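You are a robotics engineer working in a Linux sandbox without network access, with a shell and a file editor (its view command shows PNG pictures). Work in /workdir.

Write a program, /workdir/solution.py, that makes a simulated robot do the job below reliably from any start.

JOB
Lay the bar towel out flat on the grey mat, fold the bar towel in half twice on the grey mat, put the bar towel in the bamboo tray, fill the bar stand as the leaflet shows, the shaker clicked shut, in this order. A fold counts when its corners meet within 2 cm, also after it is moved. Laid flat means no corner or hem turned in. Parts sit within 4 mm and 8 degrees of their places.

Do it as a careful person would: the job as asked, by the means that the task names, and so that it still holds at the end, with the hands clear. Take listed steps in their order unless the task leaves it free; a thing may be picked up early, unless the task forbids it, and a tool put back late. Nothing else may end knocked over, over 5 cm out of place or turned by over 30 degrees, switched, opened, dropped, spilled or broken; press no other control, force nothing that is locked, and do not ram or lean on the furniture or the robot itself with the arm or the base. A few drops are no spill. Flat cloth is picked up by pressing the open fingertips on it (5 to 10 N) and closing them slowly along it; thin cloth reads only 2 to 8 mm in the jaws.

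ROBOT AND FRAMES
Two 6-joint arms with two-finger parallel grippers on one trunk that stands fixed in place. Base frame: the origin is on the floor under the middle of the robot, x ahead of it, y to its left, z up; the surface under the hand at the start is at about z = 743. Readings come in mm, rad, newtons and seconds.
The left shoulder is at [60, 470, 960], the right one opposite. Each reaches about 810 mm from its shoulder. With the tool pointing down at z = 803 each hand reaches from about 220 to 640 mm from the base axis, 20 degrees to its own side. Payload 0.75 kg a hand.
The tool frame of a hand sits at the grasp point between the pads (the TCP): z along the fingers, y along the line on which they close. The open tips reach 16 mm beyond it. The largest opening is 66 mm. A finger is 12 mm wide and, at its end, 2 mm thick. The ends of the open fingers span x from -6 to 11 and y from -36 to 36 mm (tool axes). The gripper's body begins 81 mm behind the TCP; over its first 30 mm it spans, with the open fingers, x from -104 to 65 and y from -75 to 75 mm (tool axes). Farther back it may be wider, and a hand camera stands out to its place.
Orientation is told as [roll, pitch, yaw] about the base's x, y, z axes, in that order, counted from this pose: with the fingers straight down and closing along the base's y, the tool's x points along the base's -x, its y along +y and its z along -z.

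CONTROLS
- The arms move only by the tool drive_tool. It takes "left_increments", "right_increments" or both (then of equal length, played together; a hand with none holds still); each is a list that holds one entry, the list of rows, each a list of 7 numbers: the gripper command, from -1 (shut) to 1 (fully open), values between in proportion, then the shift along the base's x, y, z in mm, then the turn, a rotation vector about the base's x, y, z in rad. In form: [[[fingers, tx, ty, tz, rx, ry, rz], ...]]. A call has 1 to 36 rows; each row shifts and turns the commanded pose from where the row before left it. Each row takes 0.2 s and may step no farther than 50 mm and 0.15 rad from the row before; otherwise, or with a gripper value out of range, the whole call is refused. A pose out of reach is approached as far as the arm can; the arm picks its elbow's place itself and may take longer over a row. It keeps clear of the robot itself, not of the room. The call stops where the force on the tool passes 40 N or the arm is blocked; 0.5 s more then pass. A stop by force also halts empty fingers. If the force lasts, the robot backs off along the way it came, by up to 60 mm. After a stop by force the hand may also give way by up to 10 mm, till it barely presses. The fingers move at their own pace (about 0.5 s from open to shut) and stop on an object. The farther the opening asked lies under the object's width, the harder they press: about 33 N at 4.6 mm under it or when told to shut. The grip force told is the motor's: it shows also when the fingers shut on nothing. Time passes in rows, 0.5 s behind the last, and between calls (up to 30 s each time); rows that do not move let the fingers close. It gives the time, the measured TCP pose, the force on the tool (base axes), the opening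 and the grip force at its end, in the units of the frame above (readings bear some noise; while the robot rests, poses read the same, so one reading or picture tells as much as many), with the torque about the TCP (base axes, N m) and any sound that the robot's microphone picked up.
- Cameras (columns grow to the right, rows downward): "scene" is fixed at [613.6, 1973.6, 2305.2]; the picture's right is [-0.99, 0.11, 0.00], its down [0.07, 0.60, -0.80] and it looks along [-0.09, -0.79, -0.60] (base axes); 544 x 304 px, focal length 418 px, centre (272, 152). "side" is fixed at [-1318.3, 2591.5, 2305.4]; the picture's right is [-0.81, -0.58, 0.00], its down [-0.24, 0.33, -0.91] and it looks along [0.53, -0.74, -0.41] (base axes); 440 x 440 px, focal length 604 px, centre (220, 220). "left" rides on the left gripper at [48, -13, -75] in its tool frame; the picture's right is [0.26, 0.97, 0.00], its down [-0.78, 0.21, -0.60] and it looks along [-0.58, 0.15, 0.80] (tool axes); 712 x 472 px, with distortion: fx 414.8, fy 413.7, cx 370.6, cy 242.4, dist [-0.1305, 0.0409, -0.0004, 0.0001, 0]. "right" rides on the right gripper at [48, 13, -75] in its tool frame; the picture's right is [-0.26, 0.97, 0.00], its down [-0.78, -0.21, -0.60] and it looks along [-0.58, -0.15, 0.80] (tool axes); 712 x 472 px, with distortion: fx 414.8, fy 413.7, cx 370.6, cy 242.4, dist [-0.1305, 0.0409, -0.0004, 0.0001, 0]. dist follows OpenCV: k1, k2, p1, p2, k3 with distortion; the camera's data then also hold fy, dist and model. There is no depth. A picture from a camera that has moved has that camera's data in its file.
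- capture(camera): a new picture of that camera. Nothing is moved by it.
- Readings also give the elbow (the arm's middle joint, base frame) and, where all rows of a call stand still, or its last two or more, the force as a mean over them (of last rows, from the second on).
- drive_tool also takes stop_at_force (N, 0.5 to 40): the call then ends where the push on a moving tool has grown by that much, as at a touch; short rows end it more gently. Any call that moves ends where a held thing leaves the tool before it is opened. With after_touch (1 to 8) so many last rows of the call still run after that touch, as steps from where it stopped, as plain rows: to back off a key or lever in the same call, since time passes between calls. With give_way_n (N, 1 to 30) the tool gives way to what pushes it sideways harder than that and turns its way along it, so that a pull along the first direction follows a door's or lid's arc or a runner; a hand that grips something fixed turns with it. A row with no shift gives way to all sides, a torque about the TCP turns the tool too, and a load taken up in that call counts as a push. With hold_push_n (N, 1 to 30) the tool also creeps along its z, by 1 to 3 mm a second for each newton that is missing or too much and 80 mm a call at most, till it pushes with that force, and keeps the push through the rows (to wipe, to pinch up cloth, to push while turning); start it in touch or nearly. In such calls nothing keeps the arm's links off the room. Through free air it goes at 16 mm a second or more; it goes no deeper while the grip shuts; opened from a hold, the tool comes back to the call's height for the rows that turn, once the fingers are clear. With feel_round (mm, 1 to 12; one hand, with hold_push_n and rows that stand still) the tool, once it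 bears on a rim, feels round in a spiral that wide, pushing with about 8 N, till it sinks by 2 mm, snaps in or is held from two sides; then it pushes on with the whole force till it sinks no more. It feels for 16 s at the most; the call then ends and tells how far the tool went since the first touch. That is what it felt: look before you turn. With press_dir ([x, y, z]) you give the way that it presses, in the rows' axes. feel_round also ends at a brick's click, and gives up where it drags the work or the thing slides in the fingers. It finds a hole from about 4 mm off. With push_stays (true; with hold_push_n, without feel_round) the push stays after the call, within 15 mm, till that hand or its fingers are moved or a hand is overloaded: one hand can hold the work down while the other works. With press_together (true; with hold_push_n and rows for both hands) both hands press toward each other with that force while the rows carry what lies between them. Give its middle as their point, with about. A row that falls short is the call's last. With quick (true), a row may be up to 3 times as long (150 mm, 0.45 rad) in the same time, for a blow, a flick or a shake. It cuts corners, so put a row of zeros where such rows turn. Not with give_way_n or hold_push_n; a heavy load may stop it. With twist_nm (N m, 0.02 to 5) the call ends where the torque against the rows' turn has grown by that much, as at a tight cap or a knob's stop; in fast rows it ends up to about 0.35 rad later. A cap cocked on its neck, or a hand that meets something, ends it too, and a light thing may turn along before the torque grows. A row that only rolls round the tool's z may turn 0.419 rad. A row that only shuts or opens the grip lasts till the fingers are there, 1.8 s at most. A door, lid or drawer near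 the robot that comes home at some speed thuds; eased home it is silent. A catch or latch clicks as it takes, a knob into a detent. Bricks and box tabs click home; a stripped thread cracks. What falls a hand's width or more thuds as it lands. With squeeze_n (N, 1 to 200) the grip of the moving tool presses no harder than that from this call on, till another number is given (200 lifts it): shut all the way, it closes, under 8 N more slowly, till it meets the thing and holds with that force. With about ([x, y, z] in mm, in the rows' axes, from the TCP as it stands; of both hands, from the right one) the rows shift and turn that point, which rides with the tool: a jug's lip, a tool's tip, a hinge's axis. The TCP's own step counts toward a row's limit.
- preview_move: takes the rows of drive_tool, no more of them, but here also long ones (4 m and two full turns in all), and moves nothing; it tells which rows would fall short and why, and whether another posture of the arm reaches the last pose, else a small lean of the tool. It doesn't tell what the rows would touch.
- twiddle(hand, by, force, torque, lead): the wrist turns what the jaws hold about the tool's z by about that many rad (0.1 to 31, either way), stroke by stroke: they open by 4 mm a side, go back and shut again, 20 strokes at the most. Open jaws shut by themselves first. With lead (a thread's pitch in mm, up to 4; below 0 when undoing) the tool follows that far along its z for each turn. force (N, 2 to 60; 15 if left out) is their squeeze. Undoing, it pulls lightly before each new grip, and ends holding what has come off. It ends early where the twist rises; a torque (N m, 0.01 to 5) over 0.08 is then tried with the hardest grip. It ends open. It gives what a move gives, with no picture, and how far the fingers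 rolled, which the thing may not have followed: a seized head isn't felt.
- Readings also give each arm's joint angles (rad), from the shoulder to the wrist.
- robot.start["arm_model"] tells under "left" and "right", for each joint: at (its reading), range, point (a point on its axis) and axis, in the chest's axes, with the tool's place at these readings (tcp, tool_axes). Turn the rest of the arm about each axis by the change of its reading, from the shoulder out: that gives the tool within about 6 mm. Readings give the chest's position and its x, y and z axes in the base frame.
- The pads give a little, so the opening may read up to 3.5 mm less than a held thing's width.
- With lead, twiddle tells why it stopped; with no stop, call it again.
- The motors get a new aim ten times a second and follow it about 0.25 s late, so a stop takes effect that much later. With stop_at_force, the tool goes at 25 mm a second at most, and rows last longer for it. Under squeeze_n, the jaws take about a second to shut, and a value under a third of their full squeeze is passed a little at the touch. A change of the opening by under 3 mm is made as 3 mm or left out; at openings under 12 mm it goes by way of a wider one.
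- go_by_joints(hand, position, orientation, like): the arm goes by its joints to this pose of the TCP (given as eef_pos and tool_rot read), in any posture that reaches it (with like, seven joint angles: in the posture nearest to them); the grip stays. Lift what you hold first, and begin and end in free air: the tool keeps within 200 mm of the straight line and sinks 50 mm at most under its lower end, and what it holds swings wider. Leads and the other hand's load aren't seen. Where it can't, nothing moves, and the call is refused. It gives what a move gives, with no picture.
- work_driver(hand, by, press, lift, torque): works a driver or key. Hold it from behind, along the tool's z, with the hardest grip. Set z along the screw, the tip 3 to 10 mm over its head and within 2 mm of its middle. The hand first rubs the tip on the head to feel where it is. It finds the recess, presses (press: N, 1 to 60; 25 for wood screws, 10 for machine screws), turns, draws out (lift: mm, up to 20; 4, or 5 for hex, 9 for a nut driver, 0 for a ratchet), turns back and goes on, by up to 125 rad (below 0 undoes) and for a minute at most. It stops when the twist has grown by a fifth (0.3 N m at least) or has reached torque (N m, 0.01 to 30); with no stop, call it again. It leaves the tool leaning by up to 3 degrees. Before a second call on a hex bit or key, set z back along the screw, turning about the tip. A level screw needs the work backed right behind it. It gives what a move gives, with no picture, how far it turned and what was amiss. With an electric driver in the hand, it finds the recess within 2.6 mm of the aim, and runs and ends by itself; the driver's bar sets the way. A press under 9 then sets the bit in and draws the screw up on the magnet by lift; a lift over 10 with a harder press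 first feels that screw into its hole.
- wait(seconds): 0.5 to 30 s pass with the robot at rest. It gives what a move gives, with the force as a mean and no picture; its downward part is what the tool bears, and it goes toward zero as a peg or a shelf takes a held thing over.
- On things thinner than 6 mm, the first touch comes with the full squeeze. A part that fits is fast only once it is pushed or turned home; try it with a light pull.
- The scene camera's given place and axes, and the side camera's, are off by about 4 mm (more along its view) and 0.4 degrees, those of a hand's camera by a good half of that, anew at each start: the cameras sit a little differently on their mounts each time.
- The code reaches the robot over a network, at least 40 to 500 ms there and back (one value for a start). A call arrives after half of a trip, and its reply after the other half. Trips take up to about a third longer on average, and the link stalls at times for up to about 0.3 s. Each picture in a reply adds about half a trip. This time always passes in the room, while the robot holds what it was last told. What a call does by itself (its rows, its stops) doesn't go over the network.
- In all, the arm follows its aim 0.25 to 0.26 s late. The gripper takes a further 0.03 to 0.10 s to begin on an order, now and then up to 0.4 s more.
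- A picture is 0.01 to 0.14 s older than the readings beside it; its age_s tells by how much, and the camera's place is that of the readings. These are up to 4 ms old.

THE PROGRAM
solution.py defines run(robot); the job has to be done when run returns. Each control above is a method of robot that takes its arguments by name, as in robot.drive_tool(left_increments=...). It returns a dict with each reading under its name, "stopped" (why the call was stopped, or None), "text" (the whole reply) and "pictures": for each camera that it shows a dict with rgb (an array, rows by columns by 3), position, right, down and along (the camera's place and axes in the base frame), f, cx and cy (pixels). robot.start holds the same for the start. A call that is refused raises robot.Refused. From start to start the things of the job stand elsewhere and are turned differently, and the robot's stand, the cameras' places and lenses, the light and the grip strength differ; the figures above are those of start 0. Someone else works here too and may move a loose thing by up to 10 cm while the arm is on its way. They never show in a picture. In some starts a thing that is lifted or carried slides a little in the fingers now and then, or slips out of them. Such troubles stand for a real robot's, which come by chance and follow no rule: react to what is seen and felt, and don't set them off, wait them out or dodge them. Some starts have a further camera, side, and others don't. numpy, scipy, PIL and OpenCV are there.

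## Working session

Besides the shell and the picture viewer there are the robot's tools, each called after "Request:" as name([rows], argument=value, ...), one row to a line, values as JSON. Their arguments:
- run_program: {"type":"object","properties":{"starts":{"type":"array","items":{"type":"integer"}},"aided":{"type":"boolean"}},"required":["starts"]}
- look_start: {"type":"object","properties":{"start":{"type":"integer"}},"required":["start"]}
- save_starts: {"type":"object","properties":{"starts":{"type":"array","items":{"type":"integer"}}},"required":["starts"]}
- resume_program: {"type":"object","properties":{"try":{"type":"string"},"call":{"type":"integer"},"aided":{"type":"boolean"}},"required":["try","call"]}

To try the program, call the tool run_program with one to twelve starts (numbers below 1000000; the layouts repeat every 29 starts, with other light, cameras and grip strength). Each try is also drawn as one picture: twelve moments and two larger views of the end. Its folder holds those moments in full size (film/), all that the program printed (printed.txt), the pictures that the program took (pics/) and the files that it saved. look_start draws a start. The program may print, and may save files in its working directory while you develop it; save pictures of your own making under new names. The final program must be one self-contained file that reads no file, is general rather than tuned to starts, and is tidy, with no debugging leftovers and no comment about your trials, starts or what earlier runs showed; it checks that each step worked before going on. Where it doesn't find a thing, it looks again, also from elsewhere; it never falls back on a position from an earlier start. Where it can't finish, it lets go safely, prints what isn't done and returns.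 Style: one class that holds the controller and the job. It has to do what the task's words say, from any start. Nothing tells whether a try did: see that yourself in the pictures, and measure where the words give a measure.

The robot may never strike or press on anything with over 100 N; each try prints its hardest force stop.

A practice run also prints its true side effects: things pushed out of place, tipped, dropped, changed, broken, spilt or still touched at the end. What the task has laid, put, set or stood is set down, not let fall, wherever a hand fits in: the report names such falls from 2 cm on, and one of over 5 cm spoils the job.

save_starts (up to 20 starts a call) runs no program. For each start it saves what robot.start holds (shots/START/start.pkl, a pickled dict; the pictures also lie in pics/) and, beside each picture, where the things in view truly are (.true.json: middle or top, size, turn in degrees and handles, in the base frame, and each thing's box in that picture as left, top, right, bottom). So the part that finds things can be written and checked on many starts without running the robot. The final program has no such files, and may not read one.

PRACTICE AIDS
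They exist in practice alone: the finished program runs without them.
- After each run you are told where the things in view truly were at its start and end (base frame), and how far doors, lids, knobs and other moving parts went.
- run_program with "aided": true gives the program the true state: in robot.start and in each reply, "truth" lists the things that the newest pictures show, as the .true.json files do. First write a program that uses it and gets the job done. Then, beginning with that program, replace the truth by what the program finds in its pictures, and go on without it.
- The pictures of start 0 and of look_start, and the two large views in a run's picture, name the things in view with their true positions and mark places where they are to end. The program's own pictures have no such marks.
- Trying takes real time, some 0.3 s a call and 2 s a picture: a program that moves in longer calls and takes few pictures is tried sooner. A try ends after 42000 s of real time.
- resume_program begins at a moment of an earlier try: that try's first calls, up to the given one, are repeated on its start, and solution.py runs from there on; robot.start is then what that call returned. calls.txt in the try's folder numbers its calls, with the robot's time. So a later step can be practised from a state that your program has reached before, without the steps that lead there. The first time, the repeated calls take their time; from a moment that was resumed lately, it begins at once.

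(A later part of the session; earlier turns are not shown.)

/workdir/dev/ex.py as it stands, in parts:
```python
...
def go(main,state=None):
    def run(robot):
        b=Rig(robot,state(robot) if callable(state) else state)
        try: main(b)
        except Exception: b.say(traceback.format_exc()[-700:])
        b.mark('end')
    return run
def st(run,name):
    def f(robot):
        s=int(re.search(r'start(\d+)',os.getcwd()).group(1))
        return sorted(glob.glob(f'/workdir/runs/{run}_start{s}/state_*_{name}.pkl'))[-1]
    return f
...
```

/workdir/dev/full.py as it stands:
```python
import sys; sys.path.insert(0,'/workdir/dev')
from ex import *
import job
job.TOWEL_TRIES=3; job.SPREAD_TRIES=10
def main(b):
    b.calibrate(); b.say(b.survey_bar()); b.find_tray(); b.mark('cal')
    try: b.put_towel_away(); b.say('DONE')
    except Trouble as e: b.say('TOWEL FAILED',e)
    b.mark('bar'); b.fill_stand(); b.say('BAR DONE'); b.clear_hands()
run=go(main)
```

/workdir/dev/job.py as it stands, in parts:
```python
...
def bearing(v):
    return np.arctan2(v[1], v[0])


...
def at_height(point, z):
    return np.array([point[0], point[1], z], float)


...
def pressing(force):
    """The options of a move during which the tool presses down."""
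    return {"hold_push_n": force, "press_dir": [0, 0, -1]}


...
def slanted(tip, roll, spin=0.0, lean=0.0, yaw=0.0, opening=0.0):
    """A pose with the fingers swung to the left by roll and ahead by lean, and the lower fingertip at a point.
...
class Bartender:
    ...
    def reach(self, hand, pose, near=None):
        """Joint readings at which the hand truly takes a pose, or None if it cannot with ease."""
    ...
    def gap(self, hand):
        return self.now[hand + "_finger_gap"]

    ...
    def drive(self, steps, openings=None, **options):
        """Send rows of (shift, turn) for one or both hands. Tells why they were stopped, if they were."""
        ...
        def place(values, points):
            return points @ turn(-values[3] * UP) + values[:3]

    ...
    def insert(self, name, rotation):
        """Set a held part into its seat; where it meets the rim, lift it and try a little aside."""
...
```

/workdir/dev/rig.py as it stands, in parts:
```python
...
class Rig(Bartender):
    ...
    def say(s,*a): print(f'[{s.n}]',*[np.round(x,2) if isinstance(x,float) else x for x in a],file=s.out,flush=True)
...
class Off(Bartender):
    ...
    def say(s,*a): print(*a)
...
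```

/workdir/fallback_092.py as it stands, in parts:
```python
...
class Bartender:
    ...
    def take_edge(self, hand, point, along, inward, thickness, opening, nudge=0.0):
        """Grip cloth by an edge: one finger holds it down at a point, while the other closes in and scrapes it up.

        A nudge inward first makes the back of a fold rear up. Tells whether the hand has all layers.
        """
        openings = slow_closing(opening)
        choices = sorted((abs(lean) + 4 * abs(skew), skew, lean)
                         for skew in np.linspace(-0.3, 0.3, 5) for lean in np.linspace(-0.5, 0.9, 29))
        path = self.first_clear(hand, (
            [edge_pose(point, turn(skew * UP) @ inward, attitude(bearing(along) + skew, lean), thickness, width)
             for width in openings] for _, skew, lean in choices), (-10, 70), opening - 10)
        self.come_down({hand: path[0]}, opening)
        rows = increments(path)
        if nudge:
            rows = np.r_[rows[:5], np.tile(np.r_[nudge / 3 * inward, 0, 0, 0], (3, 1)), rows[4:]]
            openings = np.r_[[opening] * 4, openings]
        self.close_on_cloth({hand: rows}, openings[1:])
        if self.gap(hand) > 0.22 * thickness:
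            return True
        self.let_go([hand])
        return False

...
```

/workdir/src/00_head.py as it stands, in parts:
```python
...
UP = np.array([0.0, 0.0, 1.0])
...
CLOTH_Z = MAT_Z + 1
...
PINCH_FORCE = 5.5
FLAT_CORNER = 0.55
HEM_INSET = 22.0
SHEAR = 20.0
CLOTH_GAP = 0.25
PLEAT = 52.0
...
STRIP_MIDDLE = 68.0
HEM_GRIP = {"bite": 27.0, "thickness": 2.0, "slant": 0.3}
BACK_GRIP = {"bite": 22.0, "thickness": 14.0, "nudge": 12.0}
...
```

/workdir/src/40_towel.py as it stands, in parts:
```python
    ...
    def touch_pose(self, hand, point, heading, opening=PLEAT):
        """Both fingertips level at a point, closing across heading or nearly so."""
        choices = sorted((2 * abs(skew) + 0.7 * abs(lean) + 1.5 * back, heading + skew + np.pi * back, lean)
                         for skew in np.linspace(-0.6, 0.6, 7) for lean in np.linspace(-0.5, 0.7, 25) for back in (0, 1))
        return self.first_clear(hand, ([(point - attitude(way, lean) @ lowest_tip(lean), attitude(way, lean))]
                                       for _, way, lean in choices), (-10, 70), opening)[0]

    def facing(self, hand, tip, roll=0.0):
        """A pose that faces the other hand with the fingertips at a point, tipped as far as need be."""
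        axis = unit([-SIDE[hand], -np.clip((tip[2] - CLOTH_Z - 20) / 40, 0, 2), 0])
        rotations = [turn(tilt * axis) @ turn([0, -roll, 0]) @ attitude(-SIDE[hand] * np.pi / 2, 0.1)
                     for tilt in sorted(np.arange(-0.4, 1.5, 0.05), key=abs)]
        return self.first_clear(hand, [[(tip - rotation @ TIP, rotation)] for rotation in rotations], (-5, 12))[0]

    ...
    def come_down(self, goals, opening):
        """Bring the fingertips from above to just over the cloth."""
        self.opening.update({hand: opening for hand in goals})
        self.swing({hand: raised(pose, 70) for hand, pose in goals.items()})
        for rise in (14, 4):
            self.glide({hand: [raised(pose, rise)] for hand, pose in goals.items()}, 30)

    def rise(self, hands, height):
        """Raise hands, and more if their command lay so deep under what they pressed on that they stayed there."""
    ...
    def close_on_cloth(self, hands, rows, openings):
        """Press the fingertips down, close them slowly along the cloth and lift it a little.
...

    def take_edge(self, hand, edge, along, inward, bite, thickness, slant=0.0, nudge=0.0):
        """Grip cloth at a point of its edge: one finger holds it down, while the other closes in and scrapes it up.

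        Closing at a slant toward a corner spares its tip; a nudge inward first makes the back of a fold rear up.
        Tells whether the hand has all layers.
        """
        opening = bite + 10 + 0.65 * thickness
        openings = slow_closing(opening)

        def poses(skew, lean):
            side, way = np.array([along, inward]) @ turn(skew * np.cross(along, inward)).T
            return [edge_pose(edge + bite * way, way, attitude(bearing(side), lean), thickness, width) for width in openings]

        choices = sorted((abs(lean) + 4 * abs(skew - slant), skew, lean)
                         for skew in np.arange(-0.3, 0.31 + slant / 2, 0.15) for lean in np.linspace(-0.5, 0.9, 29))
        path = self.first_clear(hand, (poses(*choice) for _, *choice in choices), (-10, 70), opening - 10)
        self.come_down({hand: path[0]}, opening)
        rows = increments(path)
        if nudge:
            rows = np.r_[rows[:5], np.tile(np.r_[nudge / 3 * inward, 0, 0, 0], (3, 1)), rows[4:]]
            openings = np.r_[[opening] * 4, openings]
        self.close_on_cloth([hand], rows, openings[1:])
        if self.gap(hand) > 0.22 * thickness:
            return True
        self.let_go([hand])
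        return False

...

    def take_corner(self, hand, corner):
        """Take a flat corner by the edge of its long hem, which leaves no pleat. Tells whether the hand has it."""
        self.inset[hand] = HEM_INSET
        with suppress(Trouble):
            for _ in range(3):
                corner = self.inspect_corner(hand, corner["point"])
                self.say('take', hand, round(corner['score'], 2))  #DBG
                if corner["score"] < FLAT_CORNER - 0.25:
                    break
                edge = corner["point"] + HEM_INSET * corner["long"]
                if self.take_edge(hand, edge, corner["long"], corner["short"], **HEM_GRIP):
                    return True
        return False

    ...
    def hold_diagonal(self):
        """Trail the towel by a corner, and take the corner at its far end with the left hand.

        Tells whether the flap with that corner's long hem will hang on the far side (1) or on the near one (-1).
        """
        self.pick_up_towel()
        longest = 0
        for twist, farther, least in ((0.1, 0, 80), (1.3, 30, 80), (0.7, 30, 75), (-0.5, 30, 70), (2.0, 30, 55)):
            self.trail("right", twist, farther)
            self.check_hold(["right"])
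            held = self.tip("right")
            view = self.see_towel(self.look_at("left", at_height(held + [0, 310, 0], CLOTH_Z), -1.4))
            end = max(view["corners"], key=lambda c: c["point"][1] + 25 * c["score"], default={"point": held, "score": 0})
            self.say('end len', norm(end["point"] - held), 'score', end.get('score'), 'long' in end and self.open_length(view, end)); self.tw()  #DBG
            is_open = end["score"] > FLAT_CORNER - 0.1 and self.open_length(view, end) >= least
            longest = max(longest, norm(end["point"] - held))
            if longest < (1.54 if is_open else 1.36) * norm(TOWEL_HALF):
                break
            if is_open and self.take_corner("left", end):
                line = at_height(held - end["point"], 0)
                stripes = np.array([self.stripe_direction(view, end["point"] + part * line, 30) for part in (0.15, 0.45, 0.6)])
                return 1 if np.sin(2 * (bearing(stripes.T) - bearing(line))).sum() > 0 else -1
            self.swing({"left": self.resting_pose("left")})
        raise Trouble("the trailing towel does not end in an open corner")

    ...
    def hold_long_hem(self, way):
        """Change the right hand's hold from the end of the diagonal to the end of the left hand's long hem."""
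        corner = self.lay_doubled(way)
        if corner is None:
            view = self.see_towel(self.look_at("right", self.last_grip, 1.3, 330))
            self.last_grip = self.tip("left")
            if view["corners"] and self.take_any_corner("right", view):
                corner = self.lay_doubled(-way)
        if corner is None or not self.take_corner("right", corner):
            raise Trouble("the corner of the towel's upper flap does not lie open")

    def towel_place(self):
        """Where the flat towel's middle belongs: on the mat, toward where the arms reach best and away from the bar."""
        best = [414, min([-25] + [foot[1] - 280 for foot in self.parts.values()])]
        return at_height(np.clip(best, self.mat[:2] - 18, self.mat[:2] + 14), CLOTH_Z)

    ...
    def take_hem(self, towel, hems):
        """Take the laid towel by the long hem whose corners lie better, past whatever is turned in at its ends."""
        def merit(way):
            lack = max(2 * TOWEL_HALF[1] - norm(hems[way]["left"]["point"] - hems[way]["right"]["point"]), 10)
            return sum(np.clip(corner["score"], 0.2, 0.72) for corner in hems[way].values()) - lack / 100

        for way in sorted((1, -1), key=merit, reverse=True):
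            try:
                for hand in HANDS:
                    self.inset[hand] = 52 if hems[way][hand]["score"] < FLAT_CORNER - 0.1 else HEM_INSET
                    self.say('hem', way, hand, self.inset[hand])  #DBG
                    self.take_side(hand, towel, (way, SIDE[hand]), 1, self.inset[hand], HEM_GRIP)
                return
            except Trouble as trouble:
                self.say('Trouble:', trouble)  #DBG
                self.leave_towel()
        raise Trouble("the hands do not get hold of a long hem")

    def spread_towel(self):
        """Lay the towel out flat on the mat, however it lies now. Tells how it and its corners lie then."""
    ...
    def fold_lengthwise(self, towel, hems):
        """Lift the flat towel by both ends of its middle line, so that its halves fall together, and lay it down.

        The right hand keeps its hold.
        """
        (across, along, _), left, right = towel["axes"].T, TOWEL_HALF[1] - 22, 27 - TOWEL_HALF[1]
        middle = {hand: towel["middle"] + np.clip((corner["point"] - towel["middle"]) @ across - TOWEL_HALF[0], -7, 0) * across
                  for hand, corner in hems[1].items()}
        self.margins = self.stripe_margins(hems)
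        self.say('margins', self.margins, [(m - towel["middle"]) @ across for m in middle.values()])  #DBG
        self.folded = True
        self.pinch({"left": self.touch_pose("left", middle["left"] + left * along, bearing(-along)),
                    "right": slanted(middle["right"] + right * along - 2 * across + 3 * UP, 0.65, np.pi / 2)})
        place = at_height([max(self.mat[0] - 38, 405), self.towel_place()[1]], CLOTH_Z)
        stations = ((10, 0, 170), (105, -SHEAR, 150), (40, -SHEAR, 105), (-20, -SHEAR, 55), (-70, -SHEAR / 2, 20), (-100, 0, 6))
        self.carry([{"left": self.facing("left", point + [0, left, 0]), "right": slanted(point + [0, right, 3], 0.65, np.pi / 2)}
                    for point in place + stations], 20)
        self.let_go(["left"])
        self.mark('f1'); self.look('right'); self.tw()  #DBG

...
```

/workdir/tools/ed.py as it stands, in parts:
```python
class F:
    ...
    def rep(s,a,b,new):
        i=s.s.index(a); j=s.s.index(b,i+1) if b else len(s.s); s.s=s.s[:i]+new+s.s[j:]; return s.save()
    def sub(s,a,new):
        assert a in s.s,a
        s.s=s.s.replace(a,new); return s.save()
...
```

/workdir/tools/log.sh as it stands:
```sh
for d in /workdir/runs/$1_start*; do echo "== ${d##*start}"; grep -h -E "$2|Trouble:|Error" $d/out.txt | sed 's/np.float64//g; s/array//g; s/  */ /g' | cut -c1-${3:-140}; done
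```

```bash
cd /workdir && cat tools/ed.py && cp -r src /tmp/src_119 && python3 - <<'E'
import sys; sys.path.insert(0,'tools')
from ed import F
f=F('00_head.py')
f.sub('HEM_INSET = 22.0\nSHEAR = 20.0\n','SHEAR = 20.0\n')
f.sub('HEM_GRIP = {"bite": 27.0, "thickness": 2.0, "slant": 0.3}','HEM_GRIP = {"bite": 26.0, "thickness": 2.0}')
f=F('40_towel.py')
f.sub('bite, thickness, slant=0.0, nudge=0.0)','bite, thickness, nudge=0.0)')
f.sub('''Closing at a slant toward a corner spares its tip; a nudge inward first makes the back of a fold rear up.
        Tells whether the hand has all layers.''','''A nudge inward first makes the back of a fold rear up. Tells whether the hand has all layers.''')
f.sub('''abs(lean) + 4 * abs(skew - slant), skew, lean)
                         for skew in np.arange(-0.3, 0.31 + slant / 2, 0.15) for''','''abs(lean) + 4 * abs(skew), skew, lean)
                         for skew in np.linspace(-0.3, 0.3, 5) for''')
f.sub('''def take_corner(self, hand, corner):''','''def take_corner(self, hand, corner, inset):''')
f.sub('''        self.inset[hand] = HEM_INSET
        with''','''        self.inset[hand] = inset
        with''')
f.sub('corner["point"] + HEM_INSET * corner["long"]','corner["point"] + inset * corner["long"]')
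f.sub('self.take_corner("left", end)','self.take_corner("left", end, 12.5)')
f.sub('self.take_corner("right", corner)','self.take_corner("right", corner, 16)')
f.sub('FLAT_CORNER - 0.1 else HEM_INSET','FLAT_CORNER - 0.1 else 14')
E
sed -n 55,100p src/40_towel.py; grep -n "close_on_cloth\|self.pinch(" src/*.py; git -C /workdir status 2>/dev/null | head -2
```

```text
class F:
    def __init__(s,p): s.p='/workdir/src/'+p; s.s=open(s.p).read()
    def rep(s,a,b,new):
        i=s.s.index(a); j=s.s.index(b,i+1) if b else len(s.s); s.s=s.s[:i]+new+s.s[j:]; return s.save()
    def sub(s,a,new):
        assert a in s.s,a
        s.s=s.s.replace(a,new); return s.save()
    def save(s): open(s.p,'w').write(s.s); return s
    def come_down(self, goals, opening):
        """Bring the fingertips from above to just over the cloth."""
        self.opening.update({hand: opening for hand in goals})
        self.swing({hand: raised(pose, 70) for hand, pose in goals.items()})
        for rise in (14, 4):
            self.glide({hand: [raised(pose, rise)] for hand, pose in goals.items()}, 30)

    def rise(self, hands, height):
        """Raise hands, and more if their command lay so deep under what they pressed on that they stayed there."""
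        before, count = {hand: self.tip(hand)[2] for hand in hands}, int(height / 20) + 1
        for _ in range(3):
            self.drive(dict.fromkeys(hands, np.tile([0, 0, height / count, 0, 0, 0], (count, 1))))
            hands = [hand for hand in hands if self.tip(hand)[2] < before[hand] + 4]
            if not hands:
                return

    def close_on_cloth(self, hands, rows, openings):
        """Press the fingertips down, close them slowly along the cloth and lift it a little.

        Cloth that shifts between the pads may end the call early; the fingers then go on from where they are.
        """
        for _ in range(5):
            if not self.drive(dict.fromkeys(hands, rows), dict.fromkeys(hands, openings), **pressing(PINCH_FORCE)):
                break
            gap = min(map(self.gap, hands))
            rows, openings = np.r_[np.zeros((3, 6)), rows[openings < gap - 2]], np.r_[[gap] * 3, openings[openings < gap - 2]]
            openings[-1] = 0
        self.rise(hands, 30)
        self.say('pinch', {h: self.gap(h) for h in hands})  #DBG

    def pinch(self, goals, opening=PLEAT):
        """Gather a pleat of the uppermost layer."""
        self.come_down(goals, opening)
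        ramp = np.r_[[opening] * 4, np.arange(opening - 4, 31, -4), 26, 20, 12, 0, 0]
        self.close_on_cloth(list(goals), np.zeros((len(ramp), 6)), ramp)

    def take_edge(self, hand, edge, along, inward, bite, thickness, nudge=0.0):
        """Grip cloth at a point of its edge: one finger holds it down, while the other closes in and scrapes it up.

        A nudge inward first makes the back of a fold rear up. Tells whether the hand has all layers.
        """
        opening = bite + 10 + 0.65 * thickness
        openings = slow_closing(opening)

        def poses(skew, lean):
            side, way = np.array([along, inward]) @ turn(skew * np.cross(along, inward)).T
src/40_towel.py:71:    def close_on_cloth(self, hands, rows, openings):
src/40_towel.py:89:        self.close_on_cloth(list(goals), np.zeros((len(ramp), 6)), ramp)
src/40_towel.py:111:        self.close_on_cloth([hand], rows, openings[1:])
src/40_towel.py:206:            self.pinch({hand: pose}, opening)
src/40_towel.py:363:        self.pinch({"left": self.touch_pose("left", middle["left"] + left * along, bearing(-along)),
```

```bash
cd /workdir && python3 - <<'E'
import sys; sys.path.insert(0,'tools')
from ed import F
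f=F('40_towel.py')
f.rep('    def close_on_cloth(','    def take_edge(','''    def close_on_cloth(self, hand, rows, openings):
        """Press the fingertips down and close them slowly along the cloth.

        Cloth that shifts between the pads may end the call early; the fingers then go on from where they are.
        """
        for _ in range(5):
            if not self.drive({hand: rows}, {hand: openings}, **pressing(PINCH_FORCE)):
                break
            rest = openings < self.gap(hand) - 2
            rows, openings = np.r_[np.zeros((3, 6)), rows[rest]], np.r_[[self.gap(hand)] * 3, openings[rest]]
            openings[-1] = 0

    def pinch(self, goals, opening=PLEAT):
        """Gather a pleat of the uppermost layer with one hand after the other, and lift it a little."""
        self.come_down(goals, opening)
        ramp = np.r_[[opening] * 4, np.arange(opening - 4, 31, -4), 26, 20, 12, 0, 0]
        for hand in goals:
            self.close_on_cloth(hand, np.zeros((len(ramp), 6)), ramp)
        self.rise(list(goals), 30)
        self.say('pinch', {h: self.gap(h) for h in goals})  #DBG

''')
f.sub('''        self.close_on_cloth([hand], rows, openings[1:])
''','''        self.close_on_cloth(hand, rows, openings[1:])
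        self.rise([hand], 30)
        self.say('pinch', {hand: self.gap(hand)})  #DBG
''')
f.sub('''        self.pinch({"left": self.touch_pose("left", middle["left"] + left * along, bearing(-along)),
                    "right": slanted(middle["right"] + right * along - 2 * across + 3 * UP, 0.65, np.pi / 2)})
''','''        self.pinch({"right": slanted(middle["right"] + right * along - across + 3 * UP, 0.65, np.pi / 2),
                    "left": self.touch_pose("left", middle["left"] + left * along, bearing(-along))})
''')
f.sub('''        stations = ((10, 0, 170), (105, -SHEAR, 150), (40, -SHEAR, 105), (-20, -SHEAR, 55), (-70, -SHEAR / 2, 20), (-100, 0, 6))
''','''        stations = ((10, 0, 170), (165, -20, 150), (115, -20, 115), (30, -20, 72), (-30, -20, 42), (-70, -10, 20), (-100, 0, 6))
''')
F('00_head.py').sub('SHEAR = 20.0\n','')
E
python3 tools/build.py
cat > /tmp/t.py <<'E'
import sys; sys.path[:0]=['/workdir/dev']
from rig import *
for d in sorted(glob.glob('/workdir/runs/119_*')+glob.glob('/workdir/runs/097_*')):
    b=Off(d); place=at_height([max(b.mat[0]-38,405),b.towel_place()[1]],CLOTH_Z); r=[]
    for x in (105,135,165,185,205,225):
        p=place+(x,-20,150)
        ok=b.reach('right',slanted(p+[0,27-187,3],0.65,np.pi/2)) is not None
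        try: q=b.facing('left',p+[0,165,0]); l=round(np.arccos(-q[1][2,2]),2)
        except Trouble: l=None
        r.append((x,ok,l))
    print(d[14:],b.mat[:2],place[:2],r)
E
python3 /tmp/t.py | sed 's/np.float64//g'; ls runs/119_start211/state*; sed -n 172,186p runs/119_start211/calls.txt | cut -c1-120
```

```text
097_start126 [448.2 -29.5] [410.2 -26.9] [(105, True, (0.1)), (135, True, (0.17)), (165, True, (0.26)), (185, True, (0.31)), (205, True, (0.4)), (225, False, (0.5))]
097_start127 [457.1 -30. ] [419.1 -25. ] [(105, True, (0.1)), (135, True, (0.17)), (165, True, (0.26)), (185, True, (0.36)), (205, True, (0.45)), (225, False, (0.5))]
097_start128 [414.7  21.8] [405.    3.8] [(105, True, (0.1)), (135, True, (0.1)), (165, True, (0.17)), (185, True, (0.26)), (205, True, (0.31)), (225, False, (0.4))]
097_start129 [458.3  19.9] [420.3   1.9] [(105, True, (0.1)), (135, True, (0.13)), (165, True, (0.21)), (185, True, (0.31)), (205, True, (0.36)), (225, False, (0.45))]
097_start130 [453.1 -25.9] [415.1 -25. ] [(105, True, (0.1)), (135, True, (0.17)), (165, True, (0.26)), (185, True, (0.36)), (205, True, (0.4)), (225, False, (0.5))]
097_start131 [403.1 -73.3] [405.  -59.3] [(105, True, (0.13)), (135, True, (0.21)), (165, True, (0.36)), (185, True, (0.4)), (205, True, (0.5)), (225, True, (0.55))]
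097_start132 [449.6 -28.7] [411.6 -25. ] [(105, True, (0.1)), (135, True, (0.13)), (165, True, (0.26)), (185, True, (0.31)), (205, True, (0.4)), (225, False, (0.45))]
097_start133 [409.8 -28.3] [405. -25.] [(105, True, (0.1)), (135, True, (0.13)), (165, True, (0.21)), (185, True, (0.31)), (205, True, (0.36)), (225, True, (0.45))]
097_start134 [455.1 -26. ] [417.1 -25. ] [(105, True, (0.1)), (135, True, (0.17)), (165, True, (0.26)), (185, True, (0.36)), (205, True, (0.4)), (225, False, (0.5))]
097_start135 [454.5 -32.3] [416.5 -36.5] [(105, True, (0.1)), (135, True, (0.21)), (165, True, (0.31)), (185, True, (0.36)), (205, True, (0.45)), (225, False, (0.55))]
097_start145 [456.9 -30.1] [418.9 -25. ] [(105, True, (0.1)), (135, True, (0.17)), (165, True, (0.31)), (185, True, (0.36)), (205, True, (0.45)), (225, False, (0.5))]
097_start146 [454.2 -27.7] [416.2 -25. ] [(105, True, (0.1)), (135, True, (0.17)), (165, True, (0.26)), (185, True, (0.36)), (205, True, (0.4)), (225, False, (0.5))]
119_start203 [455.6 -29.9] [417.6 -25. ] [(105, True, (0.1)), (135, True, (0.17)), (165, True, (0.26)), (185, True, (0.36)), (205, True, (0.45)), (225, False, (0.5))]
119_start204 [452.6 -27.8] [414.6 -25. ] [(105, True, (0.1)), (135, True, (0.17)), (165, True, (0.26)), (185, True, (0.36)), (205, True, (0.4)), (225, False, (0.5))]
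119_start205 [458.5  18.3] [420.5   0.3] [(105, True, (0.1)), (135, True, (0.13)), (165, True, (0.21)), (185, True, (0.31)), (205, True, (0.4)), (225, False, (0.45))]
119_start206 [456.  -28.4] [418. -25.] [(105, True, (0.1)), (135, True, (0.17)), (165, True, (0.26)), (185, True, (0.36)), (205, True, (0.45)), (225, False, (0.5))]
119_start207 [402.8  13.4] [405.   -4.6] [(105, True, (0.1)), (135, True, (0.1)), (165, True, (0.17)), (185, True, (0.26)), (205, True, (0.31)), (225, True, (0.4))]
119_start208 [454.2 -32.1] [416.2 -26.7] [(105, True, (0.1)), (135, True, (0.17)), (165, True, (0.26)), (185, True, (0.36)), (205, True, (0.4)), (225, False, (0.5))]
119_start209 [404.8  19.4] [405.    1.4] [(105, True, (0.1)), (135, True, (0.1)), (165, True, (0.17)), (185, True, (0.26)), (205, True, (0.31)), (225, True, (0.4))]
119_start210 [403.7 -28. ] [405. -46.] [(105, True, (0.1)), (135, True, (0.17)), (165, True, (0.26)), (185, True, (0.36)), (205, True, (0.4)), (225, True, (0.5))]
119_start211 [463.  -36.3] [425. -25.] [(105, True, (0.13)), (135, True, (0.21)), (165, True, (0.31)), (185, True, (0.4)), (205, True, (0.45)), (225, False, (0.55))]
119_start212 [466.5 -31. ] [428.5 -25. ] [(105, True, (0.13)), (135, True, (0.21)), (165, True, (0.31)), (185, True, (0.4)), (205, True, (0.45)), (225, False, (0.55))]
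119_start213 [449.3 -29.2] [411.3 -47.2] [(105, True, (0.13)), (135, True, (0.21)), (165, True, (0.31)), (185, True, (0.36)), (205, True, (0.45)), (225, True, (0.55))]
119_start214 [456.3 -29.9] [418.3 -47.9] [(105, True, (0.13)), (135, True, (0.21)), (165, True, (0.36)), (185, True, (0.4)), (205, True, (0.5)), (225, False, (0.55))]
runs/119_start211/state_151_W.pkl
runs/119_start211/state_163_laid.pkl
runs/119_start211/state_174_flat.pkl
runs/119_start211/state_182_f1.pkl
runs/119_start211/state_209_f2.pkl
runs/119_start211/state_225_tray.pkl
runs/119_start211/state_231_end.pkl
runs/119_start211/state_64_cal.pkl
172 341.1 s capture
173 343.6 s drive_tool
174 343.8 s capture
175 350.7 s drive_tool
176 351.8 s drive_tool
177 352.7 s drive_tool
178 362.4 s drive_tool
179 363.6 s drive_tool
180 369.9 s drive_tool
181 380.7 s drive_tool
182 382.4 s drive_tool
183 382.6 s capture
184 385.4 s drive_tool
185 387.5 s drive_tool
186 388.6 s drive_tool
```

```bash
cd /workdir && cat > solution.py <<'E'
import sys; sys.path.insert(0,'/workdir/dev')
from ex import *
def main(b):
    b.fold_lengthwise(*b.spread_towel())
run=go(main,st('119','laid'))
E
ls runs/119_start214/state* runs/119_start203/state*
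```

```text
runs/119_start203/state_109_W.pkl
runs/119_start203/state_121_laid.pkl
runs/119_start203/state_153_laid.pkl
runs/119_start203/state_164_flat.pkl
runs/119_start203/state_174_f1.pkl
runs/119_start203/state_201_f2.pkl
runs/119_start203/state_206_end.pkl
runs/119_start203/state_64_cal.pkl
runs/119_start214/state_106_W.pkl
runs/119_start214/state_119_laid.pkl
runs/119_start214/state_151_laid.pkl
runs/119_start214/state_162_flat.pkl
runs/119_start214/state_172_f1.pkl
runs/119_start214/state_195_end.pkl
runs/119_start214/state_64_cal.pkl
```

Request:
resume_program(try="119_start211", call=163, aided=true)

```text
start 211: the program ran to its end; ended at 384 s after 21 calls; force stops 0; side effects: bar towel is still touched; picture: runs/120_start211/film.png
truly, at the start (base frame, mm): bar towel middle [627.0, -422.0, 761.0], its own corners [[629.0, -484.0, 741.0], [732.0, -465.0, 750.0], [615.0, -340.0, 744.0], [592.0, -467.0, 741.0]], 18% lying open; grey mat top [456.0, -30.0, 743.0], turned -90.0 degrees; towel tray top [404.0, -452.0, 746.0], turned -91.0 degrees; bamboo bar stand middle [592.0, 238.0, 755.0], turned -8.0 degrees; gold shaker tin middle [385.0, 305.0, 790.0], turned -3.0 degrees; gold jigger middle [288.0, 280.0, 777.0], turned 5.0 degrees; small bitters bottle middle [445.0, 404.0, 785.0], turned -172.0 degrees; wooden muddler middle [355.0, 376.0, 802.0], turned -86.0 degrees; gold strainer dome middle [325.0, 478.0, 764.0], turned 13.0 degrees; gold shaker cap middle [478.0, 338.0, 751.0], turned 125.0 degrees; bamboo tray middle [404.0, -452.0, 751.0], turned -91.0 degrees
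truly, at the end (base frame, mm): bar towel middle [375.0, -22.0, 745.0], its own corners [[432.0, 166.0, 745.0], [434.0, 165.0, 744.0], [437.0, -212.0, 744.0], [439.0, -210.0, 745.0]], 50% lying open; grey mat top [456.0, -30.0, 743.0], turned -90.0 degrees; towel tray top [404.0, -452.0, 746.0], turned -91.0 degrees; bamboo bar stand middle [592.0, 238.0, 755.0], turned -8.0 degrees; gold shaker tin middle [385.0, 305.0, 790.0], turned -3.0 degrees; gold jigger middle [288.0, 280.0, 777.0], turned 5.0 degrees; small bitters bottle middle [445.0, 404.0, 785.0], turned -172.0 degrees; wooden muddler middle [355.0, 376.0, 802.0], turned -86.0 degrees; gold strainer dome middle [325.0, 478.0, 764.0], turned 13.0 degrees; gold shaker cap middle [478.0, 338.0, 751.0], turned 125.0 degrees; bamboo tray middle [404.0, -452.0, 751.0], turned -91.0 degrees
```

```bash
cd /workdir && cat runs/120_start211/out.txt | cut -c1-150 && cp dev/full.py solution.py
```

```text
[166] RECT [271. 365.] 3.0
[166]    TRUE [[108, 202, 1], [-166, 194, 1], [-161, -172, 1], [113, -176, 1]] 0.98 752.0 
[174] flat? [77, 75, 83, 80] 8.0
[174] MARK flat t 343.8
[174] margins {-1: 15.3, 1: 23.3} [np.float64(-2.583024615296343), np.float64(-2.754138363460551)]
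[180] pinch {'right': 2.4, 'left': 2.6}
[183] MARK f1 t 383.8
[184]    TRUE [[-21, 196, 2], [-19, 195, 1], [-22, -182, 1], [-20, -180, 2]] 0.5 761.0 
[184] MARK end t 383.8
```

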